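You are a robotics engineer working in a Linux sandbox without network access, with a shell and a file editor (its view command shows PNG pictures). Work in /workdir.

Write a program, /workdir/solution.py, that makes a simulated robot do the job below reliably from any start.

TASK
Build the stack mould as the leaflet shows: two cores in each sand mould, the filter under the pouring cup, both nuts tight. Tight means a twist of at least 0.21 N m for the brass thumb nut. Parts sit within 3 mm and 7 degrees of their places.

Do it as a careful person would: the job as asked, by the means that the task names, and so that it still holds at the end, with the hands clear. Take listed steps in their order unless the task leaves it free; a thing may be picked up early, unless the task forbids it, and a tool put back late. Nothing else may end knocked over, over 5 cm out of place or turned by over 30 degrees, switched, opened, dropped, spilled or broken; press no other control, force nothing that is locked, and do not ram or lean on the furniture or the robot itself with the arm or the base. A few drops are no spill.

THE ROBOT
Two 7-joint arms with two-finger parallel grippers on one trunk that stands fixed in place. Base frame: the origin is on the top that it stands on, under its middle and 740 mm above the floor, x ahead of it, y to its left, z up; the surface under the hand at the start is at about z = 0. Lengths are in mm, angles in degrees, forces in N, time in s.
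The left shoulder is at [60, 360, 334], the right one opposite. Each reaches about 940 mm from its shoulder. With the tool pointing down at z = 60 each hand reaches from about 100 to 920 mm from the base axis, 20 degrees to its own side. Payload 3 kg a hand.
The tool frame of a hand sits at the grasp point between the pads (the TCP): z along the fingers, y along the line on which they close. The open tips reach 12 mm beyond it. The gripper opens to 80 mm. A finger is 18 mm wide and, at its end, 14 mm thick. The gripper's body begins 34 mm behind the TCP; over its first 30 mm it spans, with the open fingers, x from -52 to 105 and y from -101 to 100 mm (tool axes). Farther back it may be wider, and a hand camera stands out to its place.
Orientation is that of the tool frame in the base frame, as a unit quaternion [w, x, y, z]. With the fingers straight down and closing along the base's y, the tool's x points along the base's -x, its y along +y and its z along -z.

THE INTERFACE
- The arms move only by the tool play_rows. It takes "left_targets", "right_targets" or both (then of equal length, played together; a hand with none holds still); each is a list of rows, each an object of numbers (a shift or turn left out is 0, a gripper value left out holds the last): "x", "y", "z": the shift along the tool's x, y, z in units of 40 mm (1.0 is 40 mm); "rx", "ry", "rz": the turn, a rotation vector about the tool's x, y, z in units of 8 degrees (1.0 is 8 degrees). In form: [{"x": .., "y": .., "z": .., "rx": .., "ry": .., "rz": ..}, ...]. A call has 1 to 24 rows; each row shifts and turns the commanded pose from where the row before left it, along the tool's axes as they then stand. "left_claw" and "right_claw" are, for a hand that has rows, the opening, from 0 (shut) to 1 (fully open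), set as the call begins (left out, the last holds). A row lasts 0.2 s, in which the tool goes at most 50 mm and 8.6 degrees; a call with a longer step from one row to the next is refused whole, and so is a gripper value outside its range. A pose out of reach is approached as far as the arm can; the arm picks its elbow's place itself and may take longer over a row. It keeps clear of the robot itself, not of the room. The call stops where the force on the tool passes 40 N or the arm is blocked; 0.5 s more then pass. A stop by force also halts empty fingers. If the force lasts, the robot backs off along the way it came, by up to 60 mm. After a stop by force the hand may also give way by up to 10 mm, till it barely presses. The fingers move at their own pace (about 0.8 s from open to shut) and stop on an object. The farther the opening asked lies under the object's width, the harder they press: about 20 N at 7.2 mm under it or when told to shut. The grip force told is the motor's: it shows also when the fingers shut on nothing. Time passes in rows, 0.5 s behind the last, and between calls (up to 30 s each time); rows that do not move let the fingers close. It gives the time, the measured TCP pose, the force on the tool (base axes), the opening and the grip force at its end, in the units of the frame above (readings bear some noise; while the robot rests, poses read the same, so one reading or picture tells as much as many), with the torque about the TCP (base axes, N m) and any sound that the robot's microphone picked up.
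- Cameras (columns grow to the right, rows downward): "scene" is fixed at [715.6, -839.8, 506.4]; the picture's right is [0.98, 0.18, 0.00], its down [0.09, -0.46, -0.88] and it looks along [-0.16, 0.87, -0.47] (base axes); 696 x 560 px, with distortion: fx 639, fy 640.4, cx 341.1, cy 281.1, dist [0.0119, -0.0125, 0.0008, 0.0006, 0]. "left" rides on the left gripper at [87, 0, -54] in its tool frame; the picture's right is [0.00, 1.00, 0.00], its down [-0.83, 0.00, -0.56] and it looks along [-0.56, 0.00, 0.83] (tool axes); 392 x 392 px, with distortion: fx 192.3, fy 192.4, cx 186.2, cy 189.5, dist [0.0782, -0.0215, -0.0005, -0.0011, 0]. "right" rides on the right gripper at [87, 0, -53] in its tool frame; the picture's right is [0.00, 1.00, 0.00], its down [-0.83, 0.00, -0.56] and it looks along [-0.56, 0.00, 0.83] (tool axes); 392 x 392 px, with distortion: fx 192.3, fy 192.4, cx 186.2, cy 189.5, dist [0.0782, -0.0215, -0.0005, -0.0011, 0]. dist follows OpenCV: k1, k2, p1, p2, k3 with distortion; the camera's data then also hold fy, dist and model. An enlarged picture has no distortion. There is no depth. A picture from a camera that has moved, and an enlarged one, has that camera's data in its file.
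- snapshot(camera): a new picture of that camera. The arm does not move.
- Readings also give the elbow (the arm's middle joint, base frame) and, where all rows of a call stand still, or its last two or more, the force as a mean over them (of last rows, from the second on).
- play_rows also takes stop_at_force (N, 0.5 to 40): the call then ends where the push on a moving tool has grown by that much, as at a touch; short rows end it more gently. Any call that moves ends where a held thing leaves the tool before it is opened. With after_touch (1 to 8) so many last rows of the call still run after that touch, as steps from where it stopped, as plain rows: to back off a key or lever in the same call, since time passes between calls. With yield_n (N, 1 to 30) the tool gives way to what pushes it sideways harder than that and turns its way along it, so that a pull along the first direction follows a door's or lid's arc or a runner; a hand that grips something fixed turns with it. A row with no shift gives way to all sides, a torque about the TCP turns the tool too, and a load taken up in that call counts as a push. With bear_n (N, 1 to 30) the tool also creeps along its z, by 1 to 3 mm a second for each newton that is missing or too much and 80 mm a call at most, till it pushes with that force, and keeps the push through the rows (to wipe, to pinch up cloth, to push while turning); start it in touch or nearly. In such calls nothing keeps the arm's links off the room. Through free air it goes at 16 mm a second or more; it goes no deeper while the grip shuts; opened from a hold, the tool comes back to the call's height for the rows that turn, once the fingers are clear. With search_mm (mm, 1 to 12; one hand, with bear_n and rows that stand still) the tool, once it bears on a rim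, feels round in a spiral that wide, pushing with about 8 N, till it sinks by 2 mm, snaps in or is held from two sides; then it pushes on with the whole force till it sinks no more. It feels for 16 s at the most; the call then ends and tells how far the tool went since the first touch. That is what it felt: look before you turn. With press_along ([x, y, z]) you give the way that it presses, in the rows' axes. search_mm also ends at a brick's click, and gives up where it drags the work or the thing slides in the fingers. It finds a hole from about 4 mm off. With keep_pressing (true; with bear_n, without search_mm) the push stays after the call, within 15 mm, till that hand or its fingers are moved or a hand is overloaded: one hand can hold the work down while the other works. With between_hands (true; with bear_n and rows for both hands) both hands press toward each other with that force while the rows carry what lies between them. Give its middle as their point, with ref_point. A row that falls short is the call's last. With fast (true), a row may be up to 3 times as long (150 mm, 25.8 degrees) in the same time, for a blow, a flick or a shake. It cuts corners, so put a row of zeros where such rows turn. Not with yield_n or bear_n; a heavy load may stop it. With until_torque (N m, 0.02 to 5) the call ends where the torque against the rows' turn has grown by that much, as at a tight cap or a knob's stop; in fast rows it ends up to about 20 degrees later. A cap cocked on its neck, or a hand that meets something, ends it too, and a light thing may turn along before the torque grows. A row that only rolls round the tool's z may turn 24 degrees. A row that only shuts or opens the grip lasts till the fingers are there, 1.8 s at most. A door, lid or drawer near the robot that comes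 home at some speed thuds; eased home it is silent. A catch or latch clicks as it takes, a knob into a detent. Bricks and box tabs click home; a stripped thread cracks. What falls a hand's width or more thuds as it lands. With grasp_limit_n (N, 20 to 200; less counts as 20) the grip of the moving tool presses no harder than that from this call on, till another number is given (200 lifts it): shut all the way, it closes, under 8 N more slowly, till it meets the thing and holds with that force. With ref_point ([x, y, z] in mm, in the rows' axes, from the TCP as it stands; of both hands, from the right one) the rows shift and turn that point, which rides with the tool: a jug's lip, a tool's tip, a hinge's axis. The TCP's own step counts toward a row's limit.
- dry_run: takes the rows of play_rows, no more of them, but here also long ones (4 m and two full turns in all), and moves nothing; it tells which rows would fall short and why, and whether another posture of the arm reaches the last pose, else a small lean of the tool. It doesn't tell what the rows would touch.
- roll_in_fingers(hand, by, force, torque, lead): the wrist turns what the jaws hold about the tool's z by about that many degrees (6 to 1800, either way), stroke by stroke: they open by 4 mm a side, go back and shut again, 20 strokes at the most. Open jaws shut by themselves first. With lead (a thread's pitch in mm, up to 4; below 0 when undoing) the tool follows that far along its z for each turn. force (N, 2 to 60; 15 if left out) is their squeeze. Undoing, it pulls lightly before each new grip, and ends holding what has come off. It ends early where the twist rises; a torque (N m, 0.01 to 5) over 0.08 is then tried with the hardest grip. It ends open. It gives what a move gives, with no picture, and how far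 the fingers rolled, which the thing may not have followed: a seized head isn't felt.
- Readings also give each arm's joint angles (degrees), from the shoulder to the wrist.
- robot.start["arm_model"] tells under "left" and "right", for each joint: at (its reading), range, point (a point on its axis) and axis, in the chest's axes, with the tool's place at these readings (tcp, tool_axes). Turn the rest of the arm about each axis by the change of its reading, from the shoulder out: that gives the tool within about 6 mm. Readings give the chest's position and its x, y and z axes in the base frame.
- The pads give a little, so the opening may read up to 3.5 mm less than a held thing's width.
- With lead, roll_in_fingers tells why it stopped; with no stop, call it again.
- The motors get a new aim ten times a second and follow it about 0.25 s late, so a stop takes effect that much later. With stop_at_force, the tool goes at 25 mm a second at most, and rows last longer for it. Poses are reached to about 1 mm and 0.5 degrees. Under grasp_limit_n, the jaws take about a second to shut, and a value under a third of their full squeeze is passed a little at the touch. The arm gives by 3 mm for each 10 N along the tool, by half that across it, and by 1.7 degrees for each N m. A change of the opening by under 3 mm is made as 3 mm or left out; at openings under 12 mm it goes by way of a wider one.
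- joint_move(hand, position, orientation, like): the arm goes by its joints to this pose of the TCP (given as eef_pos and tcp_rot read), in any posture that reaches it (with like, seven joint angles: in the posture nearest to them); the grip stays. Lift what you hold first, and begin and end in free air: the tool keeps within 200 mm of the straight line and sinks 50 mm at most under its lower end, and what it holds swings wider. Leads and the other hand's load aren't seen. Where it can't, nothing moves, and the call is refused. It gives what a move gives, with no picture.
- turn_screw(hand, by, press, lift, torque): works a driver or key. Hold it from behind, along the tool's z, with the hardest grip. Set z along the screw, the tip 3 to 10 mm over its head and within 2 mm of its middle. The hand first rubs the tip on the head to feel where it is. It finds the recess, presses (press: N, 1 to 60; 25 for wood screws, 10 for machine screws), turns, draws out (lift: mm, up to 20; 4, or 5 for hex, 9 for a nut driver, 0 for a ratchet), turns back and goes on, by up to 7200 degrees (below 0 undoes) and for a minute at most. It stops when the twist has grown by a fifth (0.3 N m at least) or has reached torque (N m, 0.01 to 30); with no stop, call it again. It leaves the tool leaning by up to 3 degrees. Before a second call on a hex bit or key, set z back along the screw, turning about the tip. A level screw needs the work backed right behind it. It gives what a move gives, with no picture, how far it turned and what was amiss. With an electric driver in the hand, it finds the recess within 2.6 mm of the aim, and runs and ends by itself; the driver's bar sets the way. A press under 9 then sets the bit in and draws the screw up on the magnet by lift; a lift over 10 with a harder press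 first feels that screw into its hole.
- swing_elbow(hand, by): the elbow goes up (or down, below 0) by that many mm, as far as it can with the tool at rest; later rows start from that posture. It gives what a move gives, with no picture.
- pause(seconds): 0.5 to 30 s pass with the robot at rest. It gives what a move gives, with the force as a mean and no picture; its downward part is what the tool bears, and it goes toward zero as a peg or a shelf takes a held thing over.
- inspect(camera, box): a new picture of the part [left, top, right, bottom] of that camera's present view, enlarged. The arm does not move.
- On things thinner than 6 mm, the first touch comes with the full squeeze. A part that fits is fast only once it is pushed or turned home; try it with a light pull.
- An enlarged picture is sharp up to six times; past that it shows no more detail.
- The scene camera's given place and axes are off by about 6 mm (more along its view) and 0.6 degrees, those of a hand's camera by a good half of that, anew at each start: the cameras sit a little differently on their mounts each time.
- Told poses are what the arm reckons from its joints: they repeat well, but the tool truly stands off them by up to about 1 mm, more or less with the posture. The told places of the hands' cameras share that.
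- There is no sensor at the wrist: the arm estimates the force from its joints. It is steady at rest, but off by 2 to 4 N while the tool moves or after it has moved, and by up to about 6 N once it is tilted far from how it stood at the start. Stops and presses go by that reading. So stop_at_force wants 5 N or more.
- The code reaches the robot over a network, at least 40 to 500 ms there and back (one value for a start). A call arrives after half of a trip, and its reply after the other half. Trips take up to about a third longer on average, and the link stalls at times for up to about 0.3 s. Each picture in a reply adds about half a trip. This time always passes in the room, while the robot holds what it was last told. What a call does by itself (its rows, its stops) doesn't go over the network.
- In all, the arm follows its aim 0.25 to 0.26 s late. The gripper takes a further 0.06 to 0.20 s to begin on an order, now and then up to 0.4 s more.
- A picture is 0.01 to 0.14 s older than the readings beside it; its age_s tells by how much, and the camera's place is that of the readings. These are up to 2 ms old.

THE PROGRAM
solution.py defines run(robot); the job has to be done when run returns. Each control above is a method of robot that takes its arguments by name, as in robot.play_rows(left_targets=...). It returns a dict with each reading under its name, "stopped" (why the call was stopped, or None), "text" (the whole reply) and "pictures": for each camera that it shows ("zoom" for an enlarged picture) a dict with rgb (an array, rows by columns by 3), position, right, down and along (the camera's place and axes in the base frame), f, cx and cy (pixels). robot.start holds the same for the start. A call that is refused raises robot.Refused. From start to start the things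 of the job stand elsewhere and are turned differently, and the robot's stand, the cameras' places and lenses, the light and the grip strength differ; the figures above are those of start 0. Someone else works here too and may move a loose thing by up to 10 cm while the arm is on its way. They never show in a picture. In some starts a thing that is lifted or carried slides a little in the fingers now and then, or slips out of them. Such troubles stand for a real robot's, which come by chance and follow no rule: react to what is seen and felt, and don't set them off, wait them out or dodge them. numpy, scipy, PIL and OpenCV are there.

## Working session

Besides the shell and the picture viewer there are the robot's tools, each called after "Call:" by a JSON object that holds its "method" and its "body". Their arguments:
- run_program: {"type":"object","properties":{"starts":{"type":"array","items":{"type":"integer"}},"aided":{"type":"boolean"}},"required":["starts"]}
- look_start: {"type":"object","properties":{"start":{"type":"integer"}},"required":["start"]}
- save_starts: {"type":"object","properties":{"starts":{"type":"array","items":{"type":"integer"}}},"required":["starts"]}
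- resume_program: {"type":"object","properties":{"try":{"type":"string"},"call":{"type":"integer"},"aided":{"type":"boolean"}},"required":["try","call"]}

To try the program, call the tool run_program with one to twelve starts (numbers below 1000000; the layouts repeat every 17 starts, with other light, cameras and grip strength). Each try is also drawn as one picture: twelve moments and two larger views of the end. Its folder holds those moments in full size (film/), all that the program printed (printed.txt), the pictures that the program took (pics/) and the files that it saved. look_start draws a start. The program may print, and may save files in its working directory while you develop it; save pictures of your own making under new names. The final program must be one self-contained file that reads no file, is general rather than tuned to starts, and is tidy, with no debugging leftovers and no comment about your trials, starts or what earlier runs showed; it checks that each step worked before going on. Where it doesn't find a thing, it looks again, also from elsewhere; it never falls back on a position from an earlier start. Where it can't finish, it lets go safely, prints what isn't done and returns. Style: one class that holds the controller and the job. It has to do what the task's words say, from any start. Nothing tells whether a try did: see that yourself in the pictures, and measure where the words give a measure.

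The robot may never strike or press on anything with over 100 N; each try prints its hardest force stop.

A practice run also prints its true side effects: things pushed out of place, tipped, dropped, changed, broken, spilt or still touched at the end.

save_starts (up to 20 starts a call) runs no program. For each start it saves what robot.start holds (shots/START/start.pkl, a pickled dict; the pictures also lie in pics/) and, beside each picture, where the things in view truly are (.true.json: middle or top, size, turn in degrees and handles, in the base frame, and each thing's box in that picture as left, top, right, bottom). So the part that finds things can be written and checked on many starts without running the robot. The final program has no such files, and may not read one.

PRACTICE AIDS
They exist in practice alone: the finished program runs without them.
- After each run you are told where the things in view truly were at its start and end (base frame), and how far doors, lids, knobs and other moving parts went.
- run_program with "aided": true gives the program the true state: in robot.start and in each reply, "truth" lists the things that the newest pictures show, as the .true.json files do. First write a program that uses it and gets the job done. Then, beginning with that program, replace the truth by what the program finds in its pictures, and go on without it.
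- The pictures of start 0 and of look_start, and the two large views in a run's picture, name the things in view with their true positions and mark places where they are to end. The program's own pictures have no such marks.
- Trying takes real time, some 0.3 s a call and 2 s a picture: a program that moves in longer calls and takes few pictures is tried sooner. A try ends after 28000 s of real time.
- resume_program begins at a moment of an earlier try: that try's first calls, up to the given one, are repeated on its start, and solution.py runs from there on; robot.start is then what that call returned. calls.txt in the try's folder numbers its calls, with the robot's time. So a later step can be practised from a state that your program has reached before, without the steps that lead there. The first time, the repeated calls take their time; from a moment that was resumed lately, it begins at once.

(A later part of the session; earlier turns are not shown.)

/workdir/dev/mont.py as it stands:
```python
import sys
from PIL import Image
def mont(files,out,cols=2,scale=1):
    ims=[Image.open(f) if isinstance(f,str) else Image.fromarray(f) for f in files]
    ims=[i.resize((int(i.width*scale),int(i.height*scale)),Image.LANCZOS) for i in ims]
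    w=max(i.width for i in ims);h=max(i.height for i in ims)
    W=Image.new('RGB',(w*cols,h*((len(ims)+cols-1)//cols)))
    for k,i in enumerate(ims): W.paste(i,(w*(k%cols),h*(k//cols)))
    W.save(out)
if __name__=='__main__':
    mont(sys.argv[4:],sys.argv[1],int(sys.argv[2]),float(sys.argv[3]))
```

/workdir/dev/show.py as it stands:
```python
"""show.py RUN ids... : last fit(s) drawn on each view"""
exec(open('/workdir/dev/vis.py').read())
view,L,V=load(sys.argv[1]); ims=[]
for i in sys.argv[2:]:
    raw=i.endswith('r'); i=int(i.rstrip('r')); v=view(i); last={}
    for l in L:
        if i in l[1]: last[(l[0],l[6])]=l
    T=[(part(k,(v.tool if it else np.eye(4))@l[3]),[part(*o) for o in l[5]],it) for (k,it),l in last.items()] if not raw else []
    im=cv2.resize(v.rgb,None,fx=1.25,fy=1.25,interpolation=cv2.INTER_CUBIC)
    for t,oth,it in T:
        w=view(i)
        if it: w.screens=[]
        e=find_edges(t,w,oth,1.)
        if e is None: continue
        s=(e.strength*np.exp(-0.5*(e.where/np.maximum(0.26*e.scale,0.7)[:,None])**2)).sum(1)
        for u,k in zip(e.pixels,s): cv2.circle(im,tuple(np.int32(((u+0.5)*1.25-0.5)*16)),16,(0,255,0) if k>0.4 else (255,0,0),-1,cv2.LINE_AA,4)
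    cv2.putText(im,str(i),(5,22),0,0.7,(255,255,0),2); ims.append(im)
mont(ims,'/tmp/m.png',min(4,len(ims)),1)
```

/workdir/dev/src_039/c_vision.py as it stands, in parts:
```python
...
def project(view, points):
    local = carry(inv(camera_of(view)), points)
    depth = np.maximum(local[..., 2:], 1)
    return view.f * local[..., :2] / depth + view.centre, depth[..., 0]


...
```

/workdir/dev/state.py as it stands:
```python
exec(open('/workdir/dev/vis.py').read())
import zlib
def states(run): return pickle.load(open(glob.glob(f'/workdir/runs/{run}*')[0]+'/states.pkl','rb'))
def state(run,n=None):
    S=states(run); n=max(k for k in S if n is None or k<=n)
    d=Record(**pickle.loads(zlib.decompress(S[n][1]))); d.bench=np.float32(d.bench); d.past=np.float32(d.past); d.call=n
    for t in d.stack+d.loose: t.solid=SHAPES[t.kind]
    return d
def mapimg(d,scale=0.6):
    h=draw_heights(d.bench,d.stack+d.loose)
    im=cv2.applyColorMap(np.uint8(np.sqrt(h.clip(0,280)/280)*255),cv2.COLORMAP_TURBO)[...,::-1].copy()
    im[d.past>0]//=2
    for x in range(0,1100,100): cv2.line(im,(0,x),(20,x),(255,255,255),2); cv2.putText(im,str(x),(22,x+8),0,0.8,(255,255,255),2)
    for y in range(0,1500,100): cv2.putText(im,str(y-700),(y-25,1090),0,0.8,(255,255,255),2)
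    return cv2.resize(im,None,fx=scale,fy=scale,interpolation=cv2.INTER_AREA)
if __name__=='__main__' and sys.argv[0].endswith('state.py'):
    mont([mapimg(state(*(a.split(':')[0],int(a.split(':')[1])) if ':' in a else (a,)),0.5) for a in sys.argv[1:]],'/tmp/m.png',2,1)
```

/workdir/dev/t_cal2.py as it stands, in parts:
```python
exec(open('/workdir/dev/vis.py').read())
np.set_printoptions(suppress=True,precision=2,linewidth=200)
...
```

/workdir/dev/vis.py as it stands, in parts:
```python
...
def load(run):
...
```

```bash
cd /workdir; grep -n "STEP 13" runs/039_start128/printed.txt | head -3; awk '/STEP 13/{f=1} f' runs/039_start128/printed.txt | grep -v "^      #" | cut -c1-230 | head -90
```

```text
453:STEP 13 cover 0 call 443 t 805 real 1403
514:STEP 13 cover 0 call 519 t 934 real 1611
520:STEP 13 cover 0 call 529 t 948 real 1636
STEP 13 cover 0 call 443 t 805 real 1403
  PLAN 0.3s cover [661.1 286.8  19.2] yaw 134.9 lean 0.3 s0.74 left final True w56 c2.4 [647.  300.9  27.2] tw 6 tilt 0 roll -0 -> [445.7 132.6 148.8] tw 52 tilt 0 roll 0
   holder v128 base [463.8 124.8  97. ] yaw 156.4 lean 0.0 s0.53 moved [-0.19  0.2   0.16] sup [0.8  0.81] | true [463.0, 124.0, 97.0] 157.0 0
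   holder v129 base [463.9 124.7  96.8] yaw 156.4 lean 0.0 s0.53 moved [ 0.05 -0.12 -0.12] sup [0.8 0.8] | true [463.0, 124.0, 97.0] 157.0 0
   confirm v130 True cover [662.  287.4  21.7] yaw 134.8 lean 0.2 s0.74 moved [0.9 0.6 2.6] sup [0.76] | true [661.0, 286.0, 22.0] 135.0 0
   confirm v131 True cover [662.  287.2  21.8] yaw 134.8 lean 0.2 s0.74 moved [-0.  -0.2  0.1] sup [0.7  0.78] | true [661.0, 286.0, 22.0] 135.0 0
   !play: the cover is not in the fingers
Trying again: the cover is not in the fingers
    swing_elbow 62 t 852.6 [249.4, -190.1, 441.5] elbow [-111.1, -391.0, 610.0] q [ 16 -46  12 140  16 103  24] None None None 
   study v158 True collar [782.  228.7  15.9] yaw -0.0 lean 0.0 s0.55 -> collar [783.6 229.3  16.2] yaw -0.0 lean 0.0 s0.66 
   study v161 True filter [682.  122.5  18.9] yaw 0.0 lean 0.0 s0.38 -> filter [683.9 124.3  19.1] yaw 0.0 lean 0.0 s0.70 | true [683.0, 124.0, 19.0] 45.0 0
   study v164 True nut [821.6 188.5  17.1] yaw -0.0 lean 0.0 s0.48 -> nut [823.3 189.9  19. ] yaw -4.0 lean 2.7 s0.67 
     base [462.4 123.5  96.8] yaw 156.7 lean 0.0 s0.53
     mould [461.4 123.4  31. ] yaw 156.9 lean 0.0 s0.00
     core [495.6 108.2  42.8] yaw 156.9 lean 0.0 s0.00
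     core [427.1 137.7  42.9] yaw 156.9 lean 0.0 s0.00
     mould [462.2 122.9  59.2] yaw 156.5 lean 0.0 s0.00
     core [496.1 108.   71.1] yaw 156.5 lean 0.0 s0.00
     core [428.4 137.5  71.3] yaw 156.5 lean 0.0 s0.00
     mould [462.3 124.1  87.2] yaw 156.6 lean 0.0 s0.00
     core [496.8 109.3  99.2] yaw 156.6 lean 0.0 s0.00
     core [428.4 138.7  99.3] yaw 156.6 lean 0.0 s0.00
     mould [463.  123.  114.9] yaw 156.8 lean 0.0 s0.00
     core [496.9 108.2 127. ] yaw 156.8 lean 0.0 s0.00
     core [429.  137.8 126.7] yaw 156.8 lean 0.0 s0.00
     cover [520.1 177.7  22.3] yaw 147.1 lean 11.2 s0.72
     plate [724.1 349.5  19.7] yaw 135.2 lean 0.3 s0.66
     cup [752.8 152.   35.7] yaw 0.0 lean 0.0 s0.53
     nut [889.5 216.   17.3] yaw -0.0 lean 0.0 s0.71
     collar [790.7 365.7   6.3] yaw 0.0 lean 0.0 s0.64
     collar [783.6 229.3  16.2] yaw -0.0 lean 0.0 s0.66
     filter [683.9 124.3  19.1] yaw 0.0 lean 0.0 s0.70
     nut [823.3 189.9  19. ] yaw -4.0 lean 2.7 s0.67
  SURVEY missing [] t 933.7
STEP 13 cover 0 call 519 t 934 real 1611
   study v168 True cover [462.4 123.5 140.8] yaw 156.7 lean 0.0 s0.00 -> cover [463.9 123.6 117.4] yaw 156.4 lean 0.5 s0.56 | true [521.0, 177.0, 24.0] 147.0 18
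   seated v168 False cover [463.9 123.6 117.4] yaw 156.4 lean 0.5 s0.56 off [  1.4   0.1 -23.4] sup [0.22 0.22 0.12] | true [521.0, 177.0, 24.0] 147.0 18
STEP 13 cover 0 call 529 t 948 real 1636
  PLAN 0.2s cover [463.9 123.6 117.4] yaw 156.4 lean 0.5 s0.56 left final True w56 c5.5 [482.3 115.7 126.5] tw -129 tilt 10 roll 0 -> [480.8 115.5 150. ] tw -128 tilt 10 roll 0
   holder v169 base [462.7 124.1  97.1] yaw 156.4 lean 0.0 s0.53 moved [0.25 0.63 0.22] sup [0.71 0.71] | true [463.0, 124.0, 97.0] 157.0 0
   holder v170 base [462.7 124.1  97. ] yaw 156.4 lean 0.0 s0.53 moved [-0.01  0.   -0.04] sup [0.7 0.7] | true [463.0, 124.0, 97.0] 157.0 0
   confirm v171 True cover [463.1 123.8 116.7] yaw 156.4 lean 0.1 s0.56 moved [-0.8  0.1 -0.8] sup [0.64] | true [521.0, 177.0, 24.0] 147.0 18
   confirm v172 True cover [462.8 123.8 116.4] yaw 156.4 lean 0.2 s0.56 moved [-0.2  0.  -0.3] sup [0.6  0.46] | true [521.0, 177.0, 24.0] 147.0 18
   held v173 turn 3.9 shift [-0.12  0.58  1.96] sup [0.24] cover [463.2 122.9 225.7] yaw 156.1 lean 3.5 s0.00 | true [521.0, 177.0, 24.0] 147.0 18
   held v174 turn 0.0 shift [ 0.06  0.   -0.1 ] sup [0.22] cover [462.8 124.1 199.6] yaw 156.5 lean 0.1 s0.00 | true [521.0, 177.0, 24.0] 147.0 18
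   ledge 65 r0 True h58.6
   held v175 turn 0.0 shift [-0.01  0.   -0.01] sup [0.21] cover [461.9 124.3 172.9] yaw 156.5 lean 0.3 s0.00 | true [521.0, 177.0, 24.0] 147.0 18
   ledge 38.5 r0 True h31.9
   held v176 turn 0.1 shift [-0.01  0.    0.04] sup [0.21] cover [463.1 123.5 143.8] yaw 156.5 lean 0.1 s0.00 | true [521.0, 177.0, 24.0] 147.0 18
   ledge 10.0 r0 True h2.8
   insert True
   study v180 False cover [463.2 124.  140.7] yaw 156.0 lean 0.8 s0.00 -> cover [463.  123.9 117.1] yaw 156.4 lean 0.3 s0.44 | true [521.0, 177.0, 24.0] 147.0 18
   !seated: the cover is not in its place
Trying again: the cover is not in its place
    swing_elbow 20 t 1082.8 [763.2, 355.5, 113.6] elbow [340.9, 398.0, 495.9] q [-12  46  17  83 -15  58   4] None None None 
   study v207 True collar [786.6 361.6  19.8] yaw 6.2 lean 10.9 s0.61 -> collar [791.2 366.2   6.2] yaw 0.0 lean 0.0 s0.64 
     base [462.4 124.4  97. ] yaw 156.9 lean 0.0 s0.53
     mould [461.4 124.4  31.2] yaw 157.1 lean 0.0 s0.00
     core [495.7 109.3  43. ] yaw 157.1 lean 0.0 s0.00
     core [427.  138.6  43. ] yaw 157.1 lean 0.0 s0.00
     mould [462.2 123.9  59.3] yaw 156.8 lean 0.0 s0.00
     core [496.2 109.1  71.3] yaw 156.8 lean 0.0 s0.00
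     core [428.3 138.4  71.5] yaw 156.8 lean 0.0 s0.00
     mould [462.2 125.1  87.3] yaw 156.8 lean 0.0 s0.00
     core [496.8 110.4  99.3] yaw 156.8 lean 0.0 s0.00
     core [428.3 139.5  99.4] yaw 156.8 lean 0.0 s0.00
     mould [463.  123.9 115. ] yaw 157.0 lean 0.0 s0.00
     core [496.9 109.4 127.1] yaw 157.0 lean 0.0 s0.00
     core [428.9 138.7 126.9] yaw 157.0 lean 0.0 s0.00
     plate [723.6 349.7  21.9] yaw 135.5 lean 1.8 s0.69
     cover [521.  179.4  23.6] yaw 146.8 lean 8.9 s0.55
     cup [753.1 152.   35.7] yaw -0.0 lean 0.0 s0.52
     filter [681.9 123.9  18.8] yaw -0.0 lean 0.0 s0.57
     nut [821.9 188.2  17.1] yaw 0.0 lean 0.0 s0.49
     nut [889.6 216.4  17.3] yaw -0.0 lean 0.0 s0.66
     collar [783.6 229.3  16.2] yaw -0.0 lean 0.0 s0.66
     collar [791.2 366.2   6.2] yaw 0.0 lean 0.0 s0.64
  SURVEY missing [] t 1092.3
STEP 13 cover 0 call 612 t 1092 real 1892
   !plan: no cover is found that can be gripped
Trying again: no cover is found that can be gripped
    swing_elbow 43 t 1169.7 [745.9, 80.8, 106.1] elbow [339.0, 280.9, 484.0] q [  12   48   13   82  -16   47 -150] None None None 
   study v234 True cup [753.1 151.5  33.3] yaw 3.0 lean 0.9 s0.57 -> cup [753.6 152.9  36.3] yaw 0.0 lean 0.0 s0.55 
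     base [462.5 123.2  97. ] yaw 156.7 lean 0.0 s0.53
     mould [461.5 123.2  31.2] yaw 156.9 lean 0.0 s0.00
     core [495.7 108.   43. ] yaw 156.9 lean 0.0 s0.00
     core [427.1 137.5  43. ] yaw 156.9 lean 0.0 s0.00
     mould [462.3 122.7  59.3] yaw 156.5 lean 0.0 s0.00
     core [496.2 107.7  71.3] yaw 156.5 lean 0.0 s0.00
     core [428.5 137.3  71.5] yaw 156.5 lean 0.0 s0.00
```

```bash
cd /workdir; python dev/state.py 039_start128 039_start133; cp /tmp/m.png /tmp/m1.png; python dev/show.py 039_start128 166r 177r 178r 179r; sed -n 453,470p runs/039_start128/printed.txt | cut -c1-220; ls runs/039_start128/film
```

```text
STEP 13 cover 0 call 443 t 805 real 1403
  PLAN 0.3s cover [661.1 286.8  19.2] yaw 134.9 lean 0.3 s0.74 left final True w56 c2.4 [647.  300.9  27.2] tw 6 tilt 0 roll -0 -> [445.7 132.6 148.8] tw 52 tilt 0 roll 0
      #445 t808 l n5 [446.3 132.3 274.2] e[ 0.6 -0.3  0.2] r0.1 F[-2.  0. -2.] M[-0.35 -0.42 -0.09] w70.5 g0.1 q[ 18 -13  12 142   3  51   5] sag1  
   holder v128 base [463.8 124.8  97. ] yaw 156.4 lean 0.0 s0.53 moved [-0.19  0.2   0.16] sup [0.8  0.81] | true [463.0, 124.0, 97.0] 157.0 0
      #447 t810 l n4 [445.6 131.8 223.6] e[-0.7 -0.5 -0.6] r0.2 F[-2.  0.  0.] M[-0.01 -0.42 -0.02] w70.5 g0.0 q[ 18  -8  12 145   2  43   6] sag1  
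   holder v129 base [463.9 124.7  96.8] yaw 156.4 lean 0.0 s0.53 moved [ 0.05 -0.12 -0.12] sup [0.8 0.8] | true [463.0, 124.0, 97.0] 157.0 0
      #449 t814 l n11 [647.4 301.8  96.6] e[ 0.4  0.9 -0.1] r0.3 F[-2. -1. -0.] M[ 0.01 -0.19  0.13] w70.5 g0.1 q[  4  28   2 118  -2  34 -38] sag-0  
   confirm v130 True cover [662.  287.4  21.7] yaw 134.8 lean 0.2 s0.74 moved [0.9 0.6 2.6] sup [0.76] | true [661.0, 286.0, 22.0] 135.0 0
      #451 t818 l n9 [647.7 301.2  54.7] e[-0.2 -0.4  0.4] r0.3 F[-3. -2. -0.] M[ 0.13 -0.47  0.1 ] w70.5 g0.1 q[  4  33   2 117  -2  30 -38] sag1  
   confirm v131 True cover [662.  287.2  21.8] yaw 134.8 lean 0.2 s0.74 moved [-0.  -0.2  0.1] sup [0.7  0.78] | true [661.0, 286.0, 22.0] 135.0 0
      #453 t820 l n3 [647.9 301.1  44.4] e[-0.1 -0.3 -0.2] r0.3 F[-1. -0. -0.] M[-0.05 -0.23  0.13] w70.5 g0.0 q[  4  34   2 117  -2  29 -38] sag1  
      #454 t822 l n5 [647.9 300.8  29.9] e[-0.1 -0.6  0. ] r0.3 F[-2. -1. -1.] M[-0.04 -0.31 -0.03] w70.5 g0.1 q[  4  36   2 116  -2  28 -38] sag1  
      #455 t823 l n1 [647.9 301.2  30. ] e[0.  0.4 0.1] r0.0 F[-3. -0.  1.] M[-0.33 -0.27 -0.03] w55.9 g28.0 q[  4  36   2 116  -2  28 -38] sag1  
      #456 t825 l n3 [647.6 301.2  45.6] e[-0.3  0.  -0.4] r0.2 F[-3.  0. -5.] M[-0.29 -0.38 -0.02] w55.9 g27.9 q[  4  34   2 117  -2  29 -38] sag1  
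   !play: the cover is not in the fingers
Trying again: the cover is not in the fingers
      #458 t829 l n1 [472.9 155.2 235.3] e[-0.1 -0.2 -0.2] r0.2 F[-2.  0. -2.] M[-0.34 -0.18  0.05] w70.1 g0.2 q[ 18  -7   9 142   2  44  -1] sag0  
      #459 t832 l n9 [472.5 155.4 275.2] e[-0.4  0.2 -0.1] r0.0 F[-2.  0. -2.] M[-0.16 -0.39  0.06] w70.1 g0.1 q[ 18 -11   9 140   2  50  -2] sag0  
00_0s.png
01_46s.png
02_124s.png
03_180s.png
04_290s.png
05_411s.png
06_632s.png
07_890s.png
08_1101s.png
09_1298s.png
10_1610s.png
11_1804s.png
```

View /tmp/m1.png

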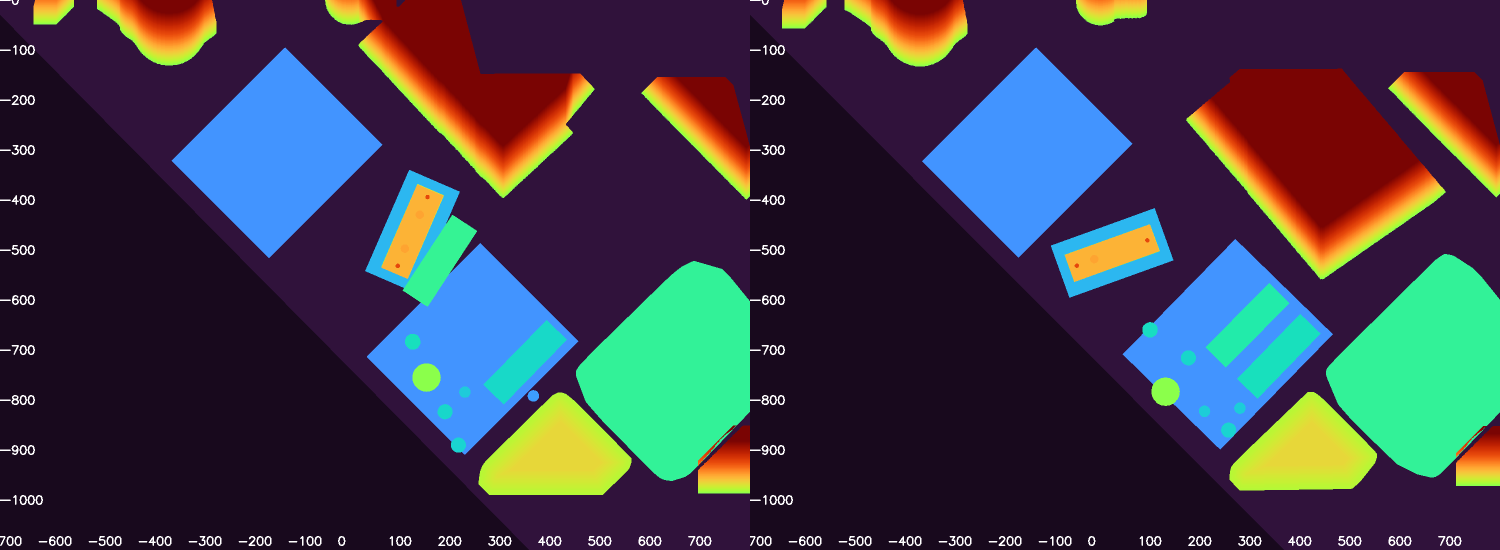

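View /tmp/m.png

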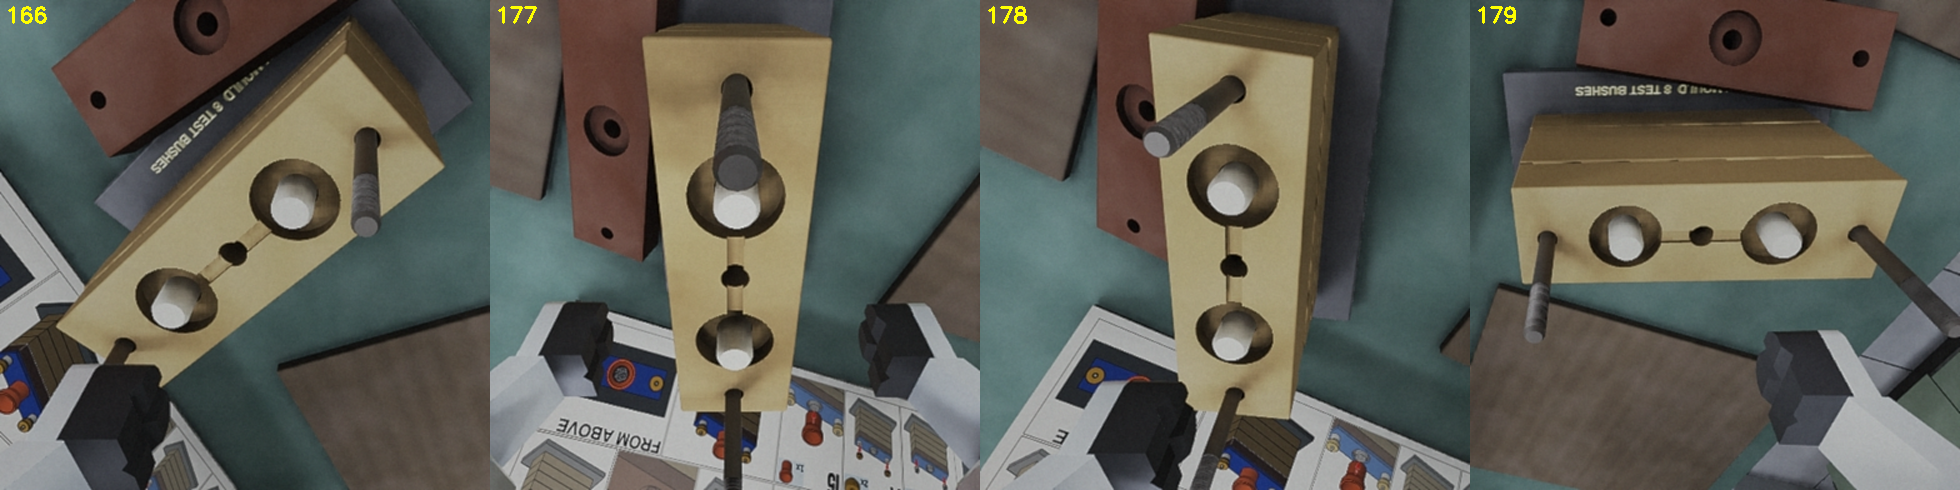

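```bash
cd /workdir; grep -n "STEP\|Trying\|SURVEY\|PLAN" runs/039_start133/printed.txt | cut -c1-200 | head -70;  grep -n "^     core\|study" runs/039_start133/printed.txt | cut -c1-200 | head -40
```

```text
116:  SURVEY missing [] t 372.7
117:STEP 1 mould 0 call 202 t 373 real 646
119:  PLAN 0.2s mould [327.7 -46.2  23.9] yaw 135.2 lean 0.5 s0.71 right final True w58 c3.9 [334.7 -50.4  39.4] tw 42 tilt 0 roll 12 -> [509.7  17.   46.5] tw 25 tilt 0 roll 12
149:STEP 2 core -37 call 230 t 427 real 735
150:  PLAN 1.4s core [ 458.8 -194.8   22. ] yaw 0.0 lean 0.0 s0.70 right final True w16 c2.7 [ 459.3 -193.7   39.3] tw -2 tilt 14 roll 0 -> [518.9 -10.9  60.9] tw -16 tilt 14 roll 0
175:STEP 3 core 37 call 252 t 464 real 791
176:  PLAN 1.5s core [ 415.  -215.9   22. ] yaw 0.0 lean 0.0 s0.56 right final True w16 c3.2 [ 416.2 -215.8   39.3] tw -61 tilt 14 roll 0 -> [495.3  58.1  60.8] tw -124 tilt 14 roll 0
199:STEP 4 mould 0 call 272 t 498 real 846
201:  PLAN 0.2s mould [588.2 232.   24.7] yaw 135.3 lean 1.0 s0.91 left final True w58 c4.3 [584.  238.7  40.3] tw 13 tilt 1 roll -12 -> [504.7  32.3  74.7] tw 10 tilt 0 roll -12
235:STEP 5 core -37 call 303 t 555 real 937
237:  PLAN 1.3s core [ 442.  -248.5   12. ] yaw 0.0 lean 0.0 s0.70 right final True w16 c2.8 [ 442.5 -247.4   29.3] tw 5 tilt 14 roll -0 -> [518.3 -11.3  88.7] tw -9 tilt 14 roll 0
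261:STEP 6 core 37 call 325 t 596 real 1002
262:  PLAN 1.2s core [ 328.9 -209.    21.9] yaw 0.0 lean 0.0 s0.77 right final True w16 c5.2 [ 330.5 -209.9   39.8] tw -104 tilt 21 roll -0 -> [494.8  57.8  89.2] tw -124 tilt 21 roll 0
287:STEP 7 mould 0 call 347 t 634 real 1067
288:  PLAN 0.1s mould [ 265.4 -108.1   22.5] yaw 135.0 lean 0.8 s0.77 right final True w58 c4.5 [ 272.2 -112.3   38.1] tw 40 tilt 1 roll 12 -> [510.   16.6 102.3] tw 24 tilt 0 roll 12
321:STEP 8 core -37 call 376 t 686 real 1154
322:  PLAN 0.3s core [ 281.8 -256.4   22. ] yaw 0.0 lean 0.0 s0.75 right final True w16 c6.5 [ 283.8 -257.6   40.3] tw -100 tilt 28 roll 0 -> [518.5  -8.7 117.9] tw -3 tilt 28 roll 0
347:STEP 9 core 37 call 398 t 724 real 1213
348:  PLAN 0.7s core [ 359.5 -333.1   11.9] yaw 0.0 lean 0.0 s0.58 right final True w16 c3.4 [ 361.3 -333.3   29.8] tw -56 tilt 21 roll 0 -> [494.8  58.3 116.7] tw -118 tilt 21 roll 0
373:STEP 10 mould 0 call 420 t 761 real 1270
375:  PLAN 0.2s mould [ 203.4 -170.9   24.1] yaw 135.0 lean 1.5 s0.85 left final True w58 c6.9 [ 198.6 -164.1   39.5] tw 75 tilt -0 roll -11 -> [505.   31.5 130.8] tw 10 tilt 0 roll -12
408:STEP 11 core -37 call 450 t 815 real 1350
410:  PLAN 0.4s core [ 205.  -252.3   11.9] yaw -0.0 lean 0.0 s0.68 right final True w16 c5.7 [ 207.4 -250.6   30.4] tw -46 tilt 36 roll -0 -> [518.6  -9.5 145.8] tw 3 tilt 36 roll 0
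434:STEP 12 core 37 call 472 t 854 real 1414
435:  PLAN 6.5s core [ 148.5 -216.     7.9] yaw -43.9 lean 89.6 s0.67 right final False w16 c8.2 [ 153.7 -210.8   16.7] tw -57 tilt 42 roll 1 -> [283.3 -18.2  32.5] tw 108 tilt -34 roll -0
445:Trying again: the core is not in the fingers
479:  SURVEY missing ['core'] t 947.0
480:STEP 12 core 37 call 524 t 947 real 1567
482:Trying again: no core is found that can be gripped
524:  SURVEY missing ['core'] t 1047.0
525:STEP 12 core 37 call 579 t 1047 real 1728
527:Trying again: no core is found that can be gripped
568:  SURVEY missing ['core'] t 1149.3
569:STEP 12 core 37 call 630 t 1149 real 1891
571:Trying again: no core is found that can be gripped
615:  SURVEY missing ['core'] t 1264.9
616:STEP 12 core 37 call 692 t 1265 real 2074
618:Trying again: no core is found that can be gripped
675:  SURVEY missing ['core'] t 1418.8
676:STEP 12 core 37 call 775 t 1419 real 2301
678:Trying again: no core is found that can be gripped
721:  SURVEY missing ['core'] t 1521.5
722:STEP 12 core 37 call 829 t 1522 real 2457
724:Trying again: no core is found that can be gripped
759:  SURVEY missing ['core'] t 1607.2
760:STEP 12 core 37 call 872 t 1607 real 2607
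762:Trying again: no core is found that can be gripped
798:  SURVEY missing ['core'] t 1695.0
799:STEP 12 core 37 call 915 t 1695 real 2738
801:Trying again: no core is found that can be gripped
838:  SURVEY missing ['core'] t 1776.0
839:STEP 12 core 37 call 960 t 1776 real 2878
841:Trying again: no core is found that can be gripped
899:  SURVEY missing ['core'] t 1945.6
900:STEP 12 core 37 call 1051 t 1946 real 3157
902:Trying again: no core is found that can be gripped
936:  SURVEY missing ['core'] t 2019.0
937:STEP 12 core 37 call 1090 t 2019 real 3274
939:Trying again: no core is found that can be gripped
980:  SURVEY missing ['core'] t 2125.0
981:STEP 12 core 37 call 1144 t 2125 real 3442
983:Trying again: no core is found that can be gripped
1033:  SURVEY missing ['core'] t 2252.4
1034:STEP 12 core 37 call 1218 t 2252 real 3615
1036:Trying again: no core is found that can be gripped
25:   study v34 True core [ 150.3 -216.2   20.1] yaw -35.5 lean 81.4 s0.65 -> core [ 148.5 -216.     7.9] yaw -43.9 lean 89.6 s0.67 | true [149.0, -216.0, 8.0] -45.0 90
32:   study v37 True core [ 206.8 -251.3   20.3] yaw -0.4 lean 9.3 s0.57 -> core [ 205.  -252.3   11.9] yaw -0.0 lean 0.0 s0.68 | true [205.0, -253.0, 12.0] -145.0 0
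37:   study v40 True core [ 441.7 -248.6   12. ] yaw 0.0 lean 0.0 s0.56 -> core [ 442.  -248.5   12. ] yaw 0.0 lean 0.0 s0.70 | true [442.0, -250.0, 12.0] -155.0 0
43:   study v43 True cup [781.9 131.4  38.4] yaw 5.0 lean 0.6 s0.55 -> cup [783.  130.6  36.6] yaw 0.0 lean 0.0 s0.66 
49:   study v46 True core [ 329.3 -208.4   22. ] yaw -0.0 lean 0.0 s0.55 -> core [ 328.9 -209.    21.9] yaw 0.0 lean 0.0 s0.77 | true [329.0, -210.0, 22.0] 86.0 0
54:   study v49 True core [ 359.  -332.5   12. ] yaw 0.0 lean 0.0 s0.53 -> core [ 359.5 -333.1   11.9] yaw 0.0 lean 0.0 s0.58 | true [359.0, -334.0, 12.0] -21.0 0
59:   study v52 True core [ 459.3 -194.9   22. ] yaw -0.0 lean 0.0 s0.51 -> core [ 458.8 -194.8   22. ] yaw 0.0 lean 0.0 s0.70 | true [459.0, -196.0, 22.0] -44.0 0
66:   study v55 True collar [821.5 208.9  19.1] yaw -6.2 lean 7.6 s0.50 -> collar [822.  208.7  16.8] yaw -1.2 lean 0.5 s0.68 
73:   study v58 True core [ 280.6 -256.    22. ] yaw 0.0 lean 0.0 s0.49 -> core [ 281.8 -256.4   22. ] yaw 0.0 lean 0.0 s0.75 | true [281.0, -257.0, 22.0] 82.0 0
79:   study v61 True filter [657.6 100.2  19. ] yaw 0.0 lean 0.0 s0.49 -> filter [659.2  99.6  19.2] yaw 0.0 lean 0.0 s0.67 | true [659.0, 99.0, 19.0] 153.0 0
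85:   study v64 True collar [814.9 280.   21.1] yaw -13.9 lean 50.2 s0.47 -> collar [816.  279.6  16.3] yaw 0.0 lean 0.0 s0.59 
89:   study v67 True nut [859.6 256.5  19. ] yaw 9.4 lean 5.2 s0.45 -> nut [862.1 256.3  18.5] yaw -7.6 lean 0.5 s0.70 
94:   study v70 True nut [713.6 176.7  17.3] yaw 0.0 lean 0.0 s0.44 -> nut [715.8 176.1  18.8] yaw 4.1 lean 0.5 s0.78 
102:     core [ 415.  -215.9   22. ] yaw 0.0 lean 0.0 s0.56
103:     core [ 148.5 -216.     7.9] yaw -43.9 lean 89.6 s0.67
104:     core [ 205.  -252.3   11.9] yaw -0.0 lean 0.0 s0.68
105:     core [ 442.  -248.5   12. ] yaw 0.0 lean 0.0 s0.70
107:     core [ 328.9 -209.    21.9] yaw 0.0 lean 0.0 s0.77
108:     core [ 359.5 -333.1   11.9] yaw 0.0 lean 0.0 s0.58
109:     core [ 458.8 -194.8   22. ] yaw 0.0 lean 0.0 s0.70
111:     core [ 281.8 -256.4   22. ] yaw 0.0 lean 0.0 s0.75
458:   study v169 False collar [398.1 790.3  19.5] yaw 16.3 lean 61.7 s0.39 -> core [392.6 794.9   9.1] yaw -32.7 lean 79.6 s0.16 | true [494.0, 58.0, 43.0] 3.0 0
461:     core [518.9 -10.8  42.7] yaw 109.0 lean 0.0 s0.00
462:     core [494.8  60.2  42.7] yaw 109.0 lean 0.0 s0.00
464:     core [517.6 -10.4  71.2] yaw 109.0 lean 0.0 s0.00
465:     core [494.1  60.6  71.2] yaw 109.0 lean 0.0 s0.00
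467:     core [518.3  -9.6  98.9] yaw 109.4 lean 0.0 s0.00
468:     core [493.6  61.   98.6] yaw 109.4 lean 0.0 s0.00
470:     core [518.1 -10.7 127.2] yaw 109.2 lean 0.0 s0.00
496:   study v196 True nut [860.5 256.4  18.7] yaw -6.6 lean 1.1 s0.51 -> nut [862.  256.2  18.3] yaw -4.6 lean 1.2 s0.67 
497:   study v196 False filter [942.9 580.4  19.2] yaw 39.8 lean 86.8 s0.48 -> filter [942.9 580.4  19.2] yaw 39.8 lean 86.8 s0.48 | true [659.0, 99.0, 19.0] 153.0 0
503:   study v199 False collar [813.9 375.8  20. ] yaw -26.6 lean 64.8 s0.40 -> core [824.6 377.7  12. ] yaw -0.0 lean 0.0 s0.14 | true [494.0, 58.0, 43.0] 3.0 0
506:     core [518.7 -11.9  42.7] yaw 109.5 lean 0.0 s0.00
507:     core [494.1  58.8  42.7] yaw 109.5 lean 0.0 s0.00
509:     core [517.4 -11.6  71.2] yaw 109.5 lean 0.0 s0.00
510:     core [493.4  59.2  71.2] yaw 109.5 lean 0.0 s0.00
512:     core [518.1 -10.7  98.9] yaw 109.8 lean 0.0 s0.00
513:     core [492.8  59.6  98.6] yaw 109.8 lean 0.0 s0.00
515:     core [517.9 -11.9 127.2] yaw 109.6 lean 0.0 s0.00
536:   study v223 False filter [852.6 528.4  19.4] yaw 46.6 lean 91.5 s0.47 -> filter [852.6 528.4  19.4] yaw 46.6 lean 91.5 s0.47 | true [659.0, 99.0, 19.0] 153.0 0
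```

```bash
cd /workdir; sed -n 434,456p runs/039_start133/printed.txt | cut -c1-230; cat > /tmp/c.py <<'E'
exec(open('/workdir/dev/vis.py').read())
view,L,V=load('039_start133'); ims=[]
P=np.array([121,-274,8.])
for i in range(140,len(V)):
    v=view(i); p,d=project(v,P)
    if d>30 and (p>10).all() and (p<382).all():
        im=v.rgb.copy(); cv2.circle(im,tuple(np.int32(p)),25,(255,0,0),1); cv2.putText(im,str(i),(5,22),0,0.7,(255,255,0),2); ims.append(im)
print(len(ims)); mont(ims[:12],'/tmp/m.png',4,1)
E
python /tmp/c.py
```

```text
STEP 12 core 37 call 472 t 854 real 1414
  PLAN 6.5s core [ 148.5 -216.     7.9] yaw -43.9 lean 89.6 s0.67 right final False w16 c8.2 [ 153.7 -210.8   16.7] tw -57 tilt 42 roll 1 -> [283.3 -18.2  32.5] tw 108 tilt -34 roll -0
      #474 t866 r n15 [ 153.5 -211.7   91.7] e[-0.2 -0.9 -0.7] r0.3 F[ 1.  0. -1.] M[ 0.18  0.13 -0.07] w27.5 g0.1 q[ 31  -4  23 168   9  57  -1] sag1  
      #475 t868 r n2 [ 153.3 -210.3   84.8] e[-0.4  0.5  0.3] r0.3 F[ 2.  1. -2.] M[-0.16  0.09  0.  ] w27.5 g0.1 q[ 31  -2  23 168   8  55   0] sag0  
   confirm v141 True core [ 148.7 -215.3    7.6] yaw -43.6 lean 88.9 s0.67 moved [ 0.2  0.7 -0.3] sup [0.68] | true [149.0, -216.0, 8.0] -45.0 90
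      #477 t871 r n10 [ 153.6 -209.9   39.3] e[-0.3  0.4  0.1] r0.5 F[-0. -0. -1.] M[-0.02  0.1   0.07] w27.5 g0.1 q[ 30  11  21 166   2  45   5] sag1  
   confirm v142 False core [ 148.7 -215.3    7.6] yaw -43.6 lean 88.9 s0.67 moved [0. 0. 0.] sup [0.68 0.03] | true [121.0, -274.0, 8.0] -30.0 90
      #479 t873 r n2 [ 153.5 -210.2   29.8] e[-0.4  0.1 -0.3] r0.4 F[ 2.  1. -1.] M[-0.06  0.24  0.08] w27.5 g0.0 q[ 30  13  20 166   1  42   5] sag1  
      #480 t875 r n5 [ 153.9 -210.1   16.6] e[0.  0.2 0.1] r0.3 F[ 1. -2.  0.] M[ 0.12  0.15 -0.05] w27.5 g0.1 q[ 31  17  19 165  -2  40   6] sag2  
      #481 t876 r n1 [ 153.8 -210.1   16.6] e[-0.1  0.   0. ] r0.1 F[ 1. -2.  1.] M[ 0.12  0.14 -0.05] w13.5 g0.1 q[ 31  17  19 165  -2  40   6] sag2  
   !play: the core is not in the fingers
Trying again: the core is not in the fingers
      #483 t880 r n1 [ 153.7 -210.1   32.5] e[ 0.   0.  -0.1] r0.2 F[ 1.  2. -3.] M[-0.22  0.26 -0.01] w28.1 g0.0 q[ 30  13  20 166   1  43   5] sag2  
      #484 t882 r n9 [ 154.2 -209.8   72.3] e[ 0.5  0.3 -0.2] r0.1 F[ 3. -0. -3.] M[-0.13  0.31 -0.24] w28.1 g0.0 q[ 30   2  23 168   7  52   1] sag0  
      #485 t886 r n13 [ 248.8 -189.6  441.7] e[-0.8 -0.3  1. ] r0.2 F[ 2.  2. -2.] M[-0.14  0.45  0.08] w79.9 g0.1 q[ 18 -46  11 140  16 103  25] sag4  
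      #492 t893 r n11 [ 559.3 -128.9  441. ] e[-0.3  0.4  0.3] r0.1 F[ 2. -1. -1.] M[0.14 0.33 0.03] w79.9 g0.0 q[ 13  10  10  87   6 100  23] sag1  
      #499 t901 r n13 [ 399.5 -469.9  329.5] e[-0.5  0.1 -0.5] r0.3 F[ 2.  1. -2.] M[ 0.02  0.46 -0.01] w79.9 g0.0 q[ -4 -35 -13 152  -8  63 -11] sag3  
      #500 t903 l n7 [440.1 370.5 440.8] e[ 0.3  0.4 -0.1] r0.4 F[-0. -1. -0.] M[ 0.01 -0.22 -0.25] w79.9 g0.0 q[-13 -20  10 121   2  98  -4] sag1  
      #507 t910 l n8 [649.6 330.4 440.5] e[-0.2  0.3 -0.4] r0.4 F[ 1. -1. -0.] M[ 0.   -0.17 -0.12] w79.9 g0.1 q[ -8  21  13  72  -3 106   5] sag1  
      #517 t936 l n18 [495.4 784.1 127.5] e[-0.1  1.3  0.8] r0.4 F[-0. -2. -1.] M[ 0.36  0.   -0.18] w79.9 g0.0 q[-41  28  -3 111  -2  45 -35] sag1  
      #519 t939 l n8 [454.2 744.8 135.1] e[0.3 0.2 0.6] r0.3 F[ 1.  0. -1.] M[ 0.02  0.   -0.03] w79.9 g0.1 q[-35  20  -9 123   5  42   0] sag1  
      #520 t941 l n4 [454.3 744.4  92.7] e[ 0.4 -0.2  0.4] r0.3 F[1. 0. 1.] M[ 0.14 -0.07 -0.05] w79.9 g0.0 q[-36  25  -8 123   6  37  -2] sag1  
      #522 t946 l n15 [522.  777.2  65.6] e[ 0.3 -0.2  0.1] r0.2 F[ 1. -1. -1.] M[-0.08 -0.19 -0.04] w79.9 g0.0 q[-23  47 -10  92 -36  68 -43] sag2  
13
```

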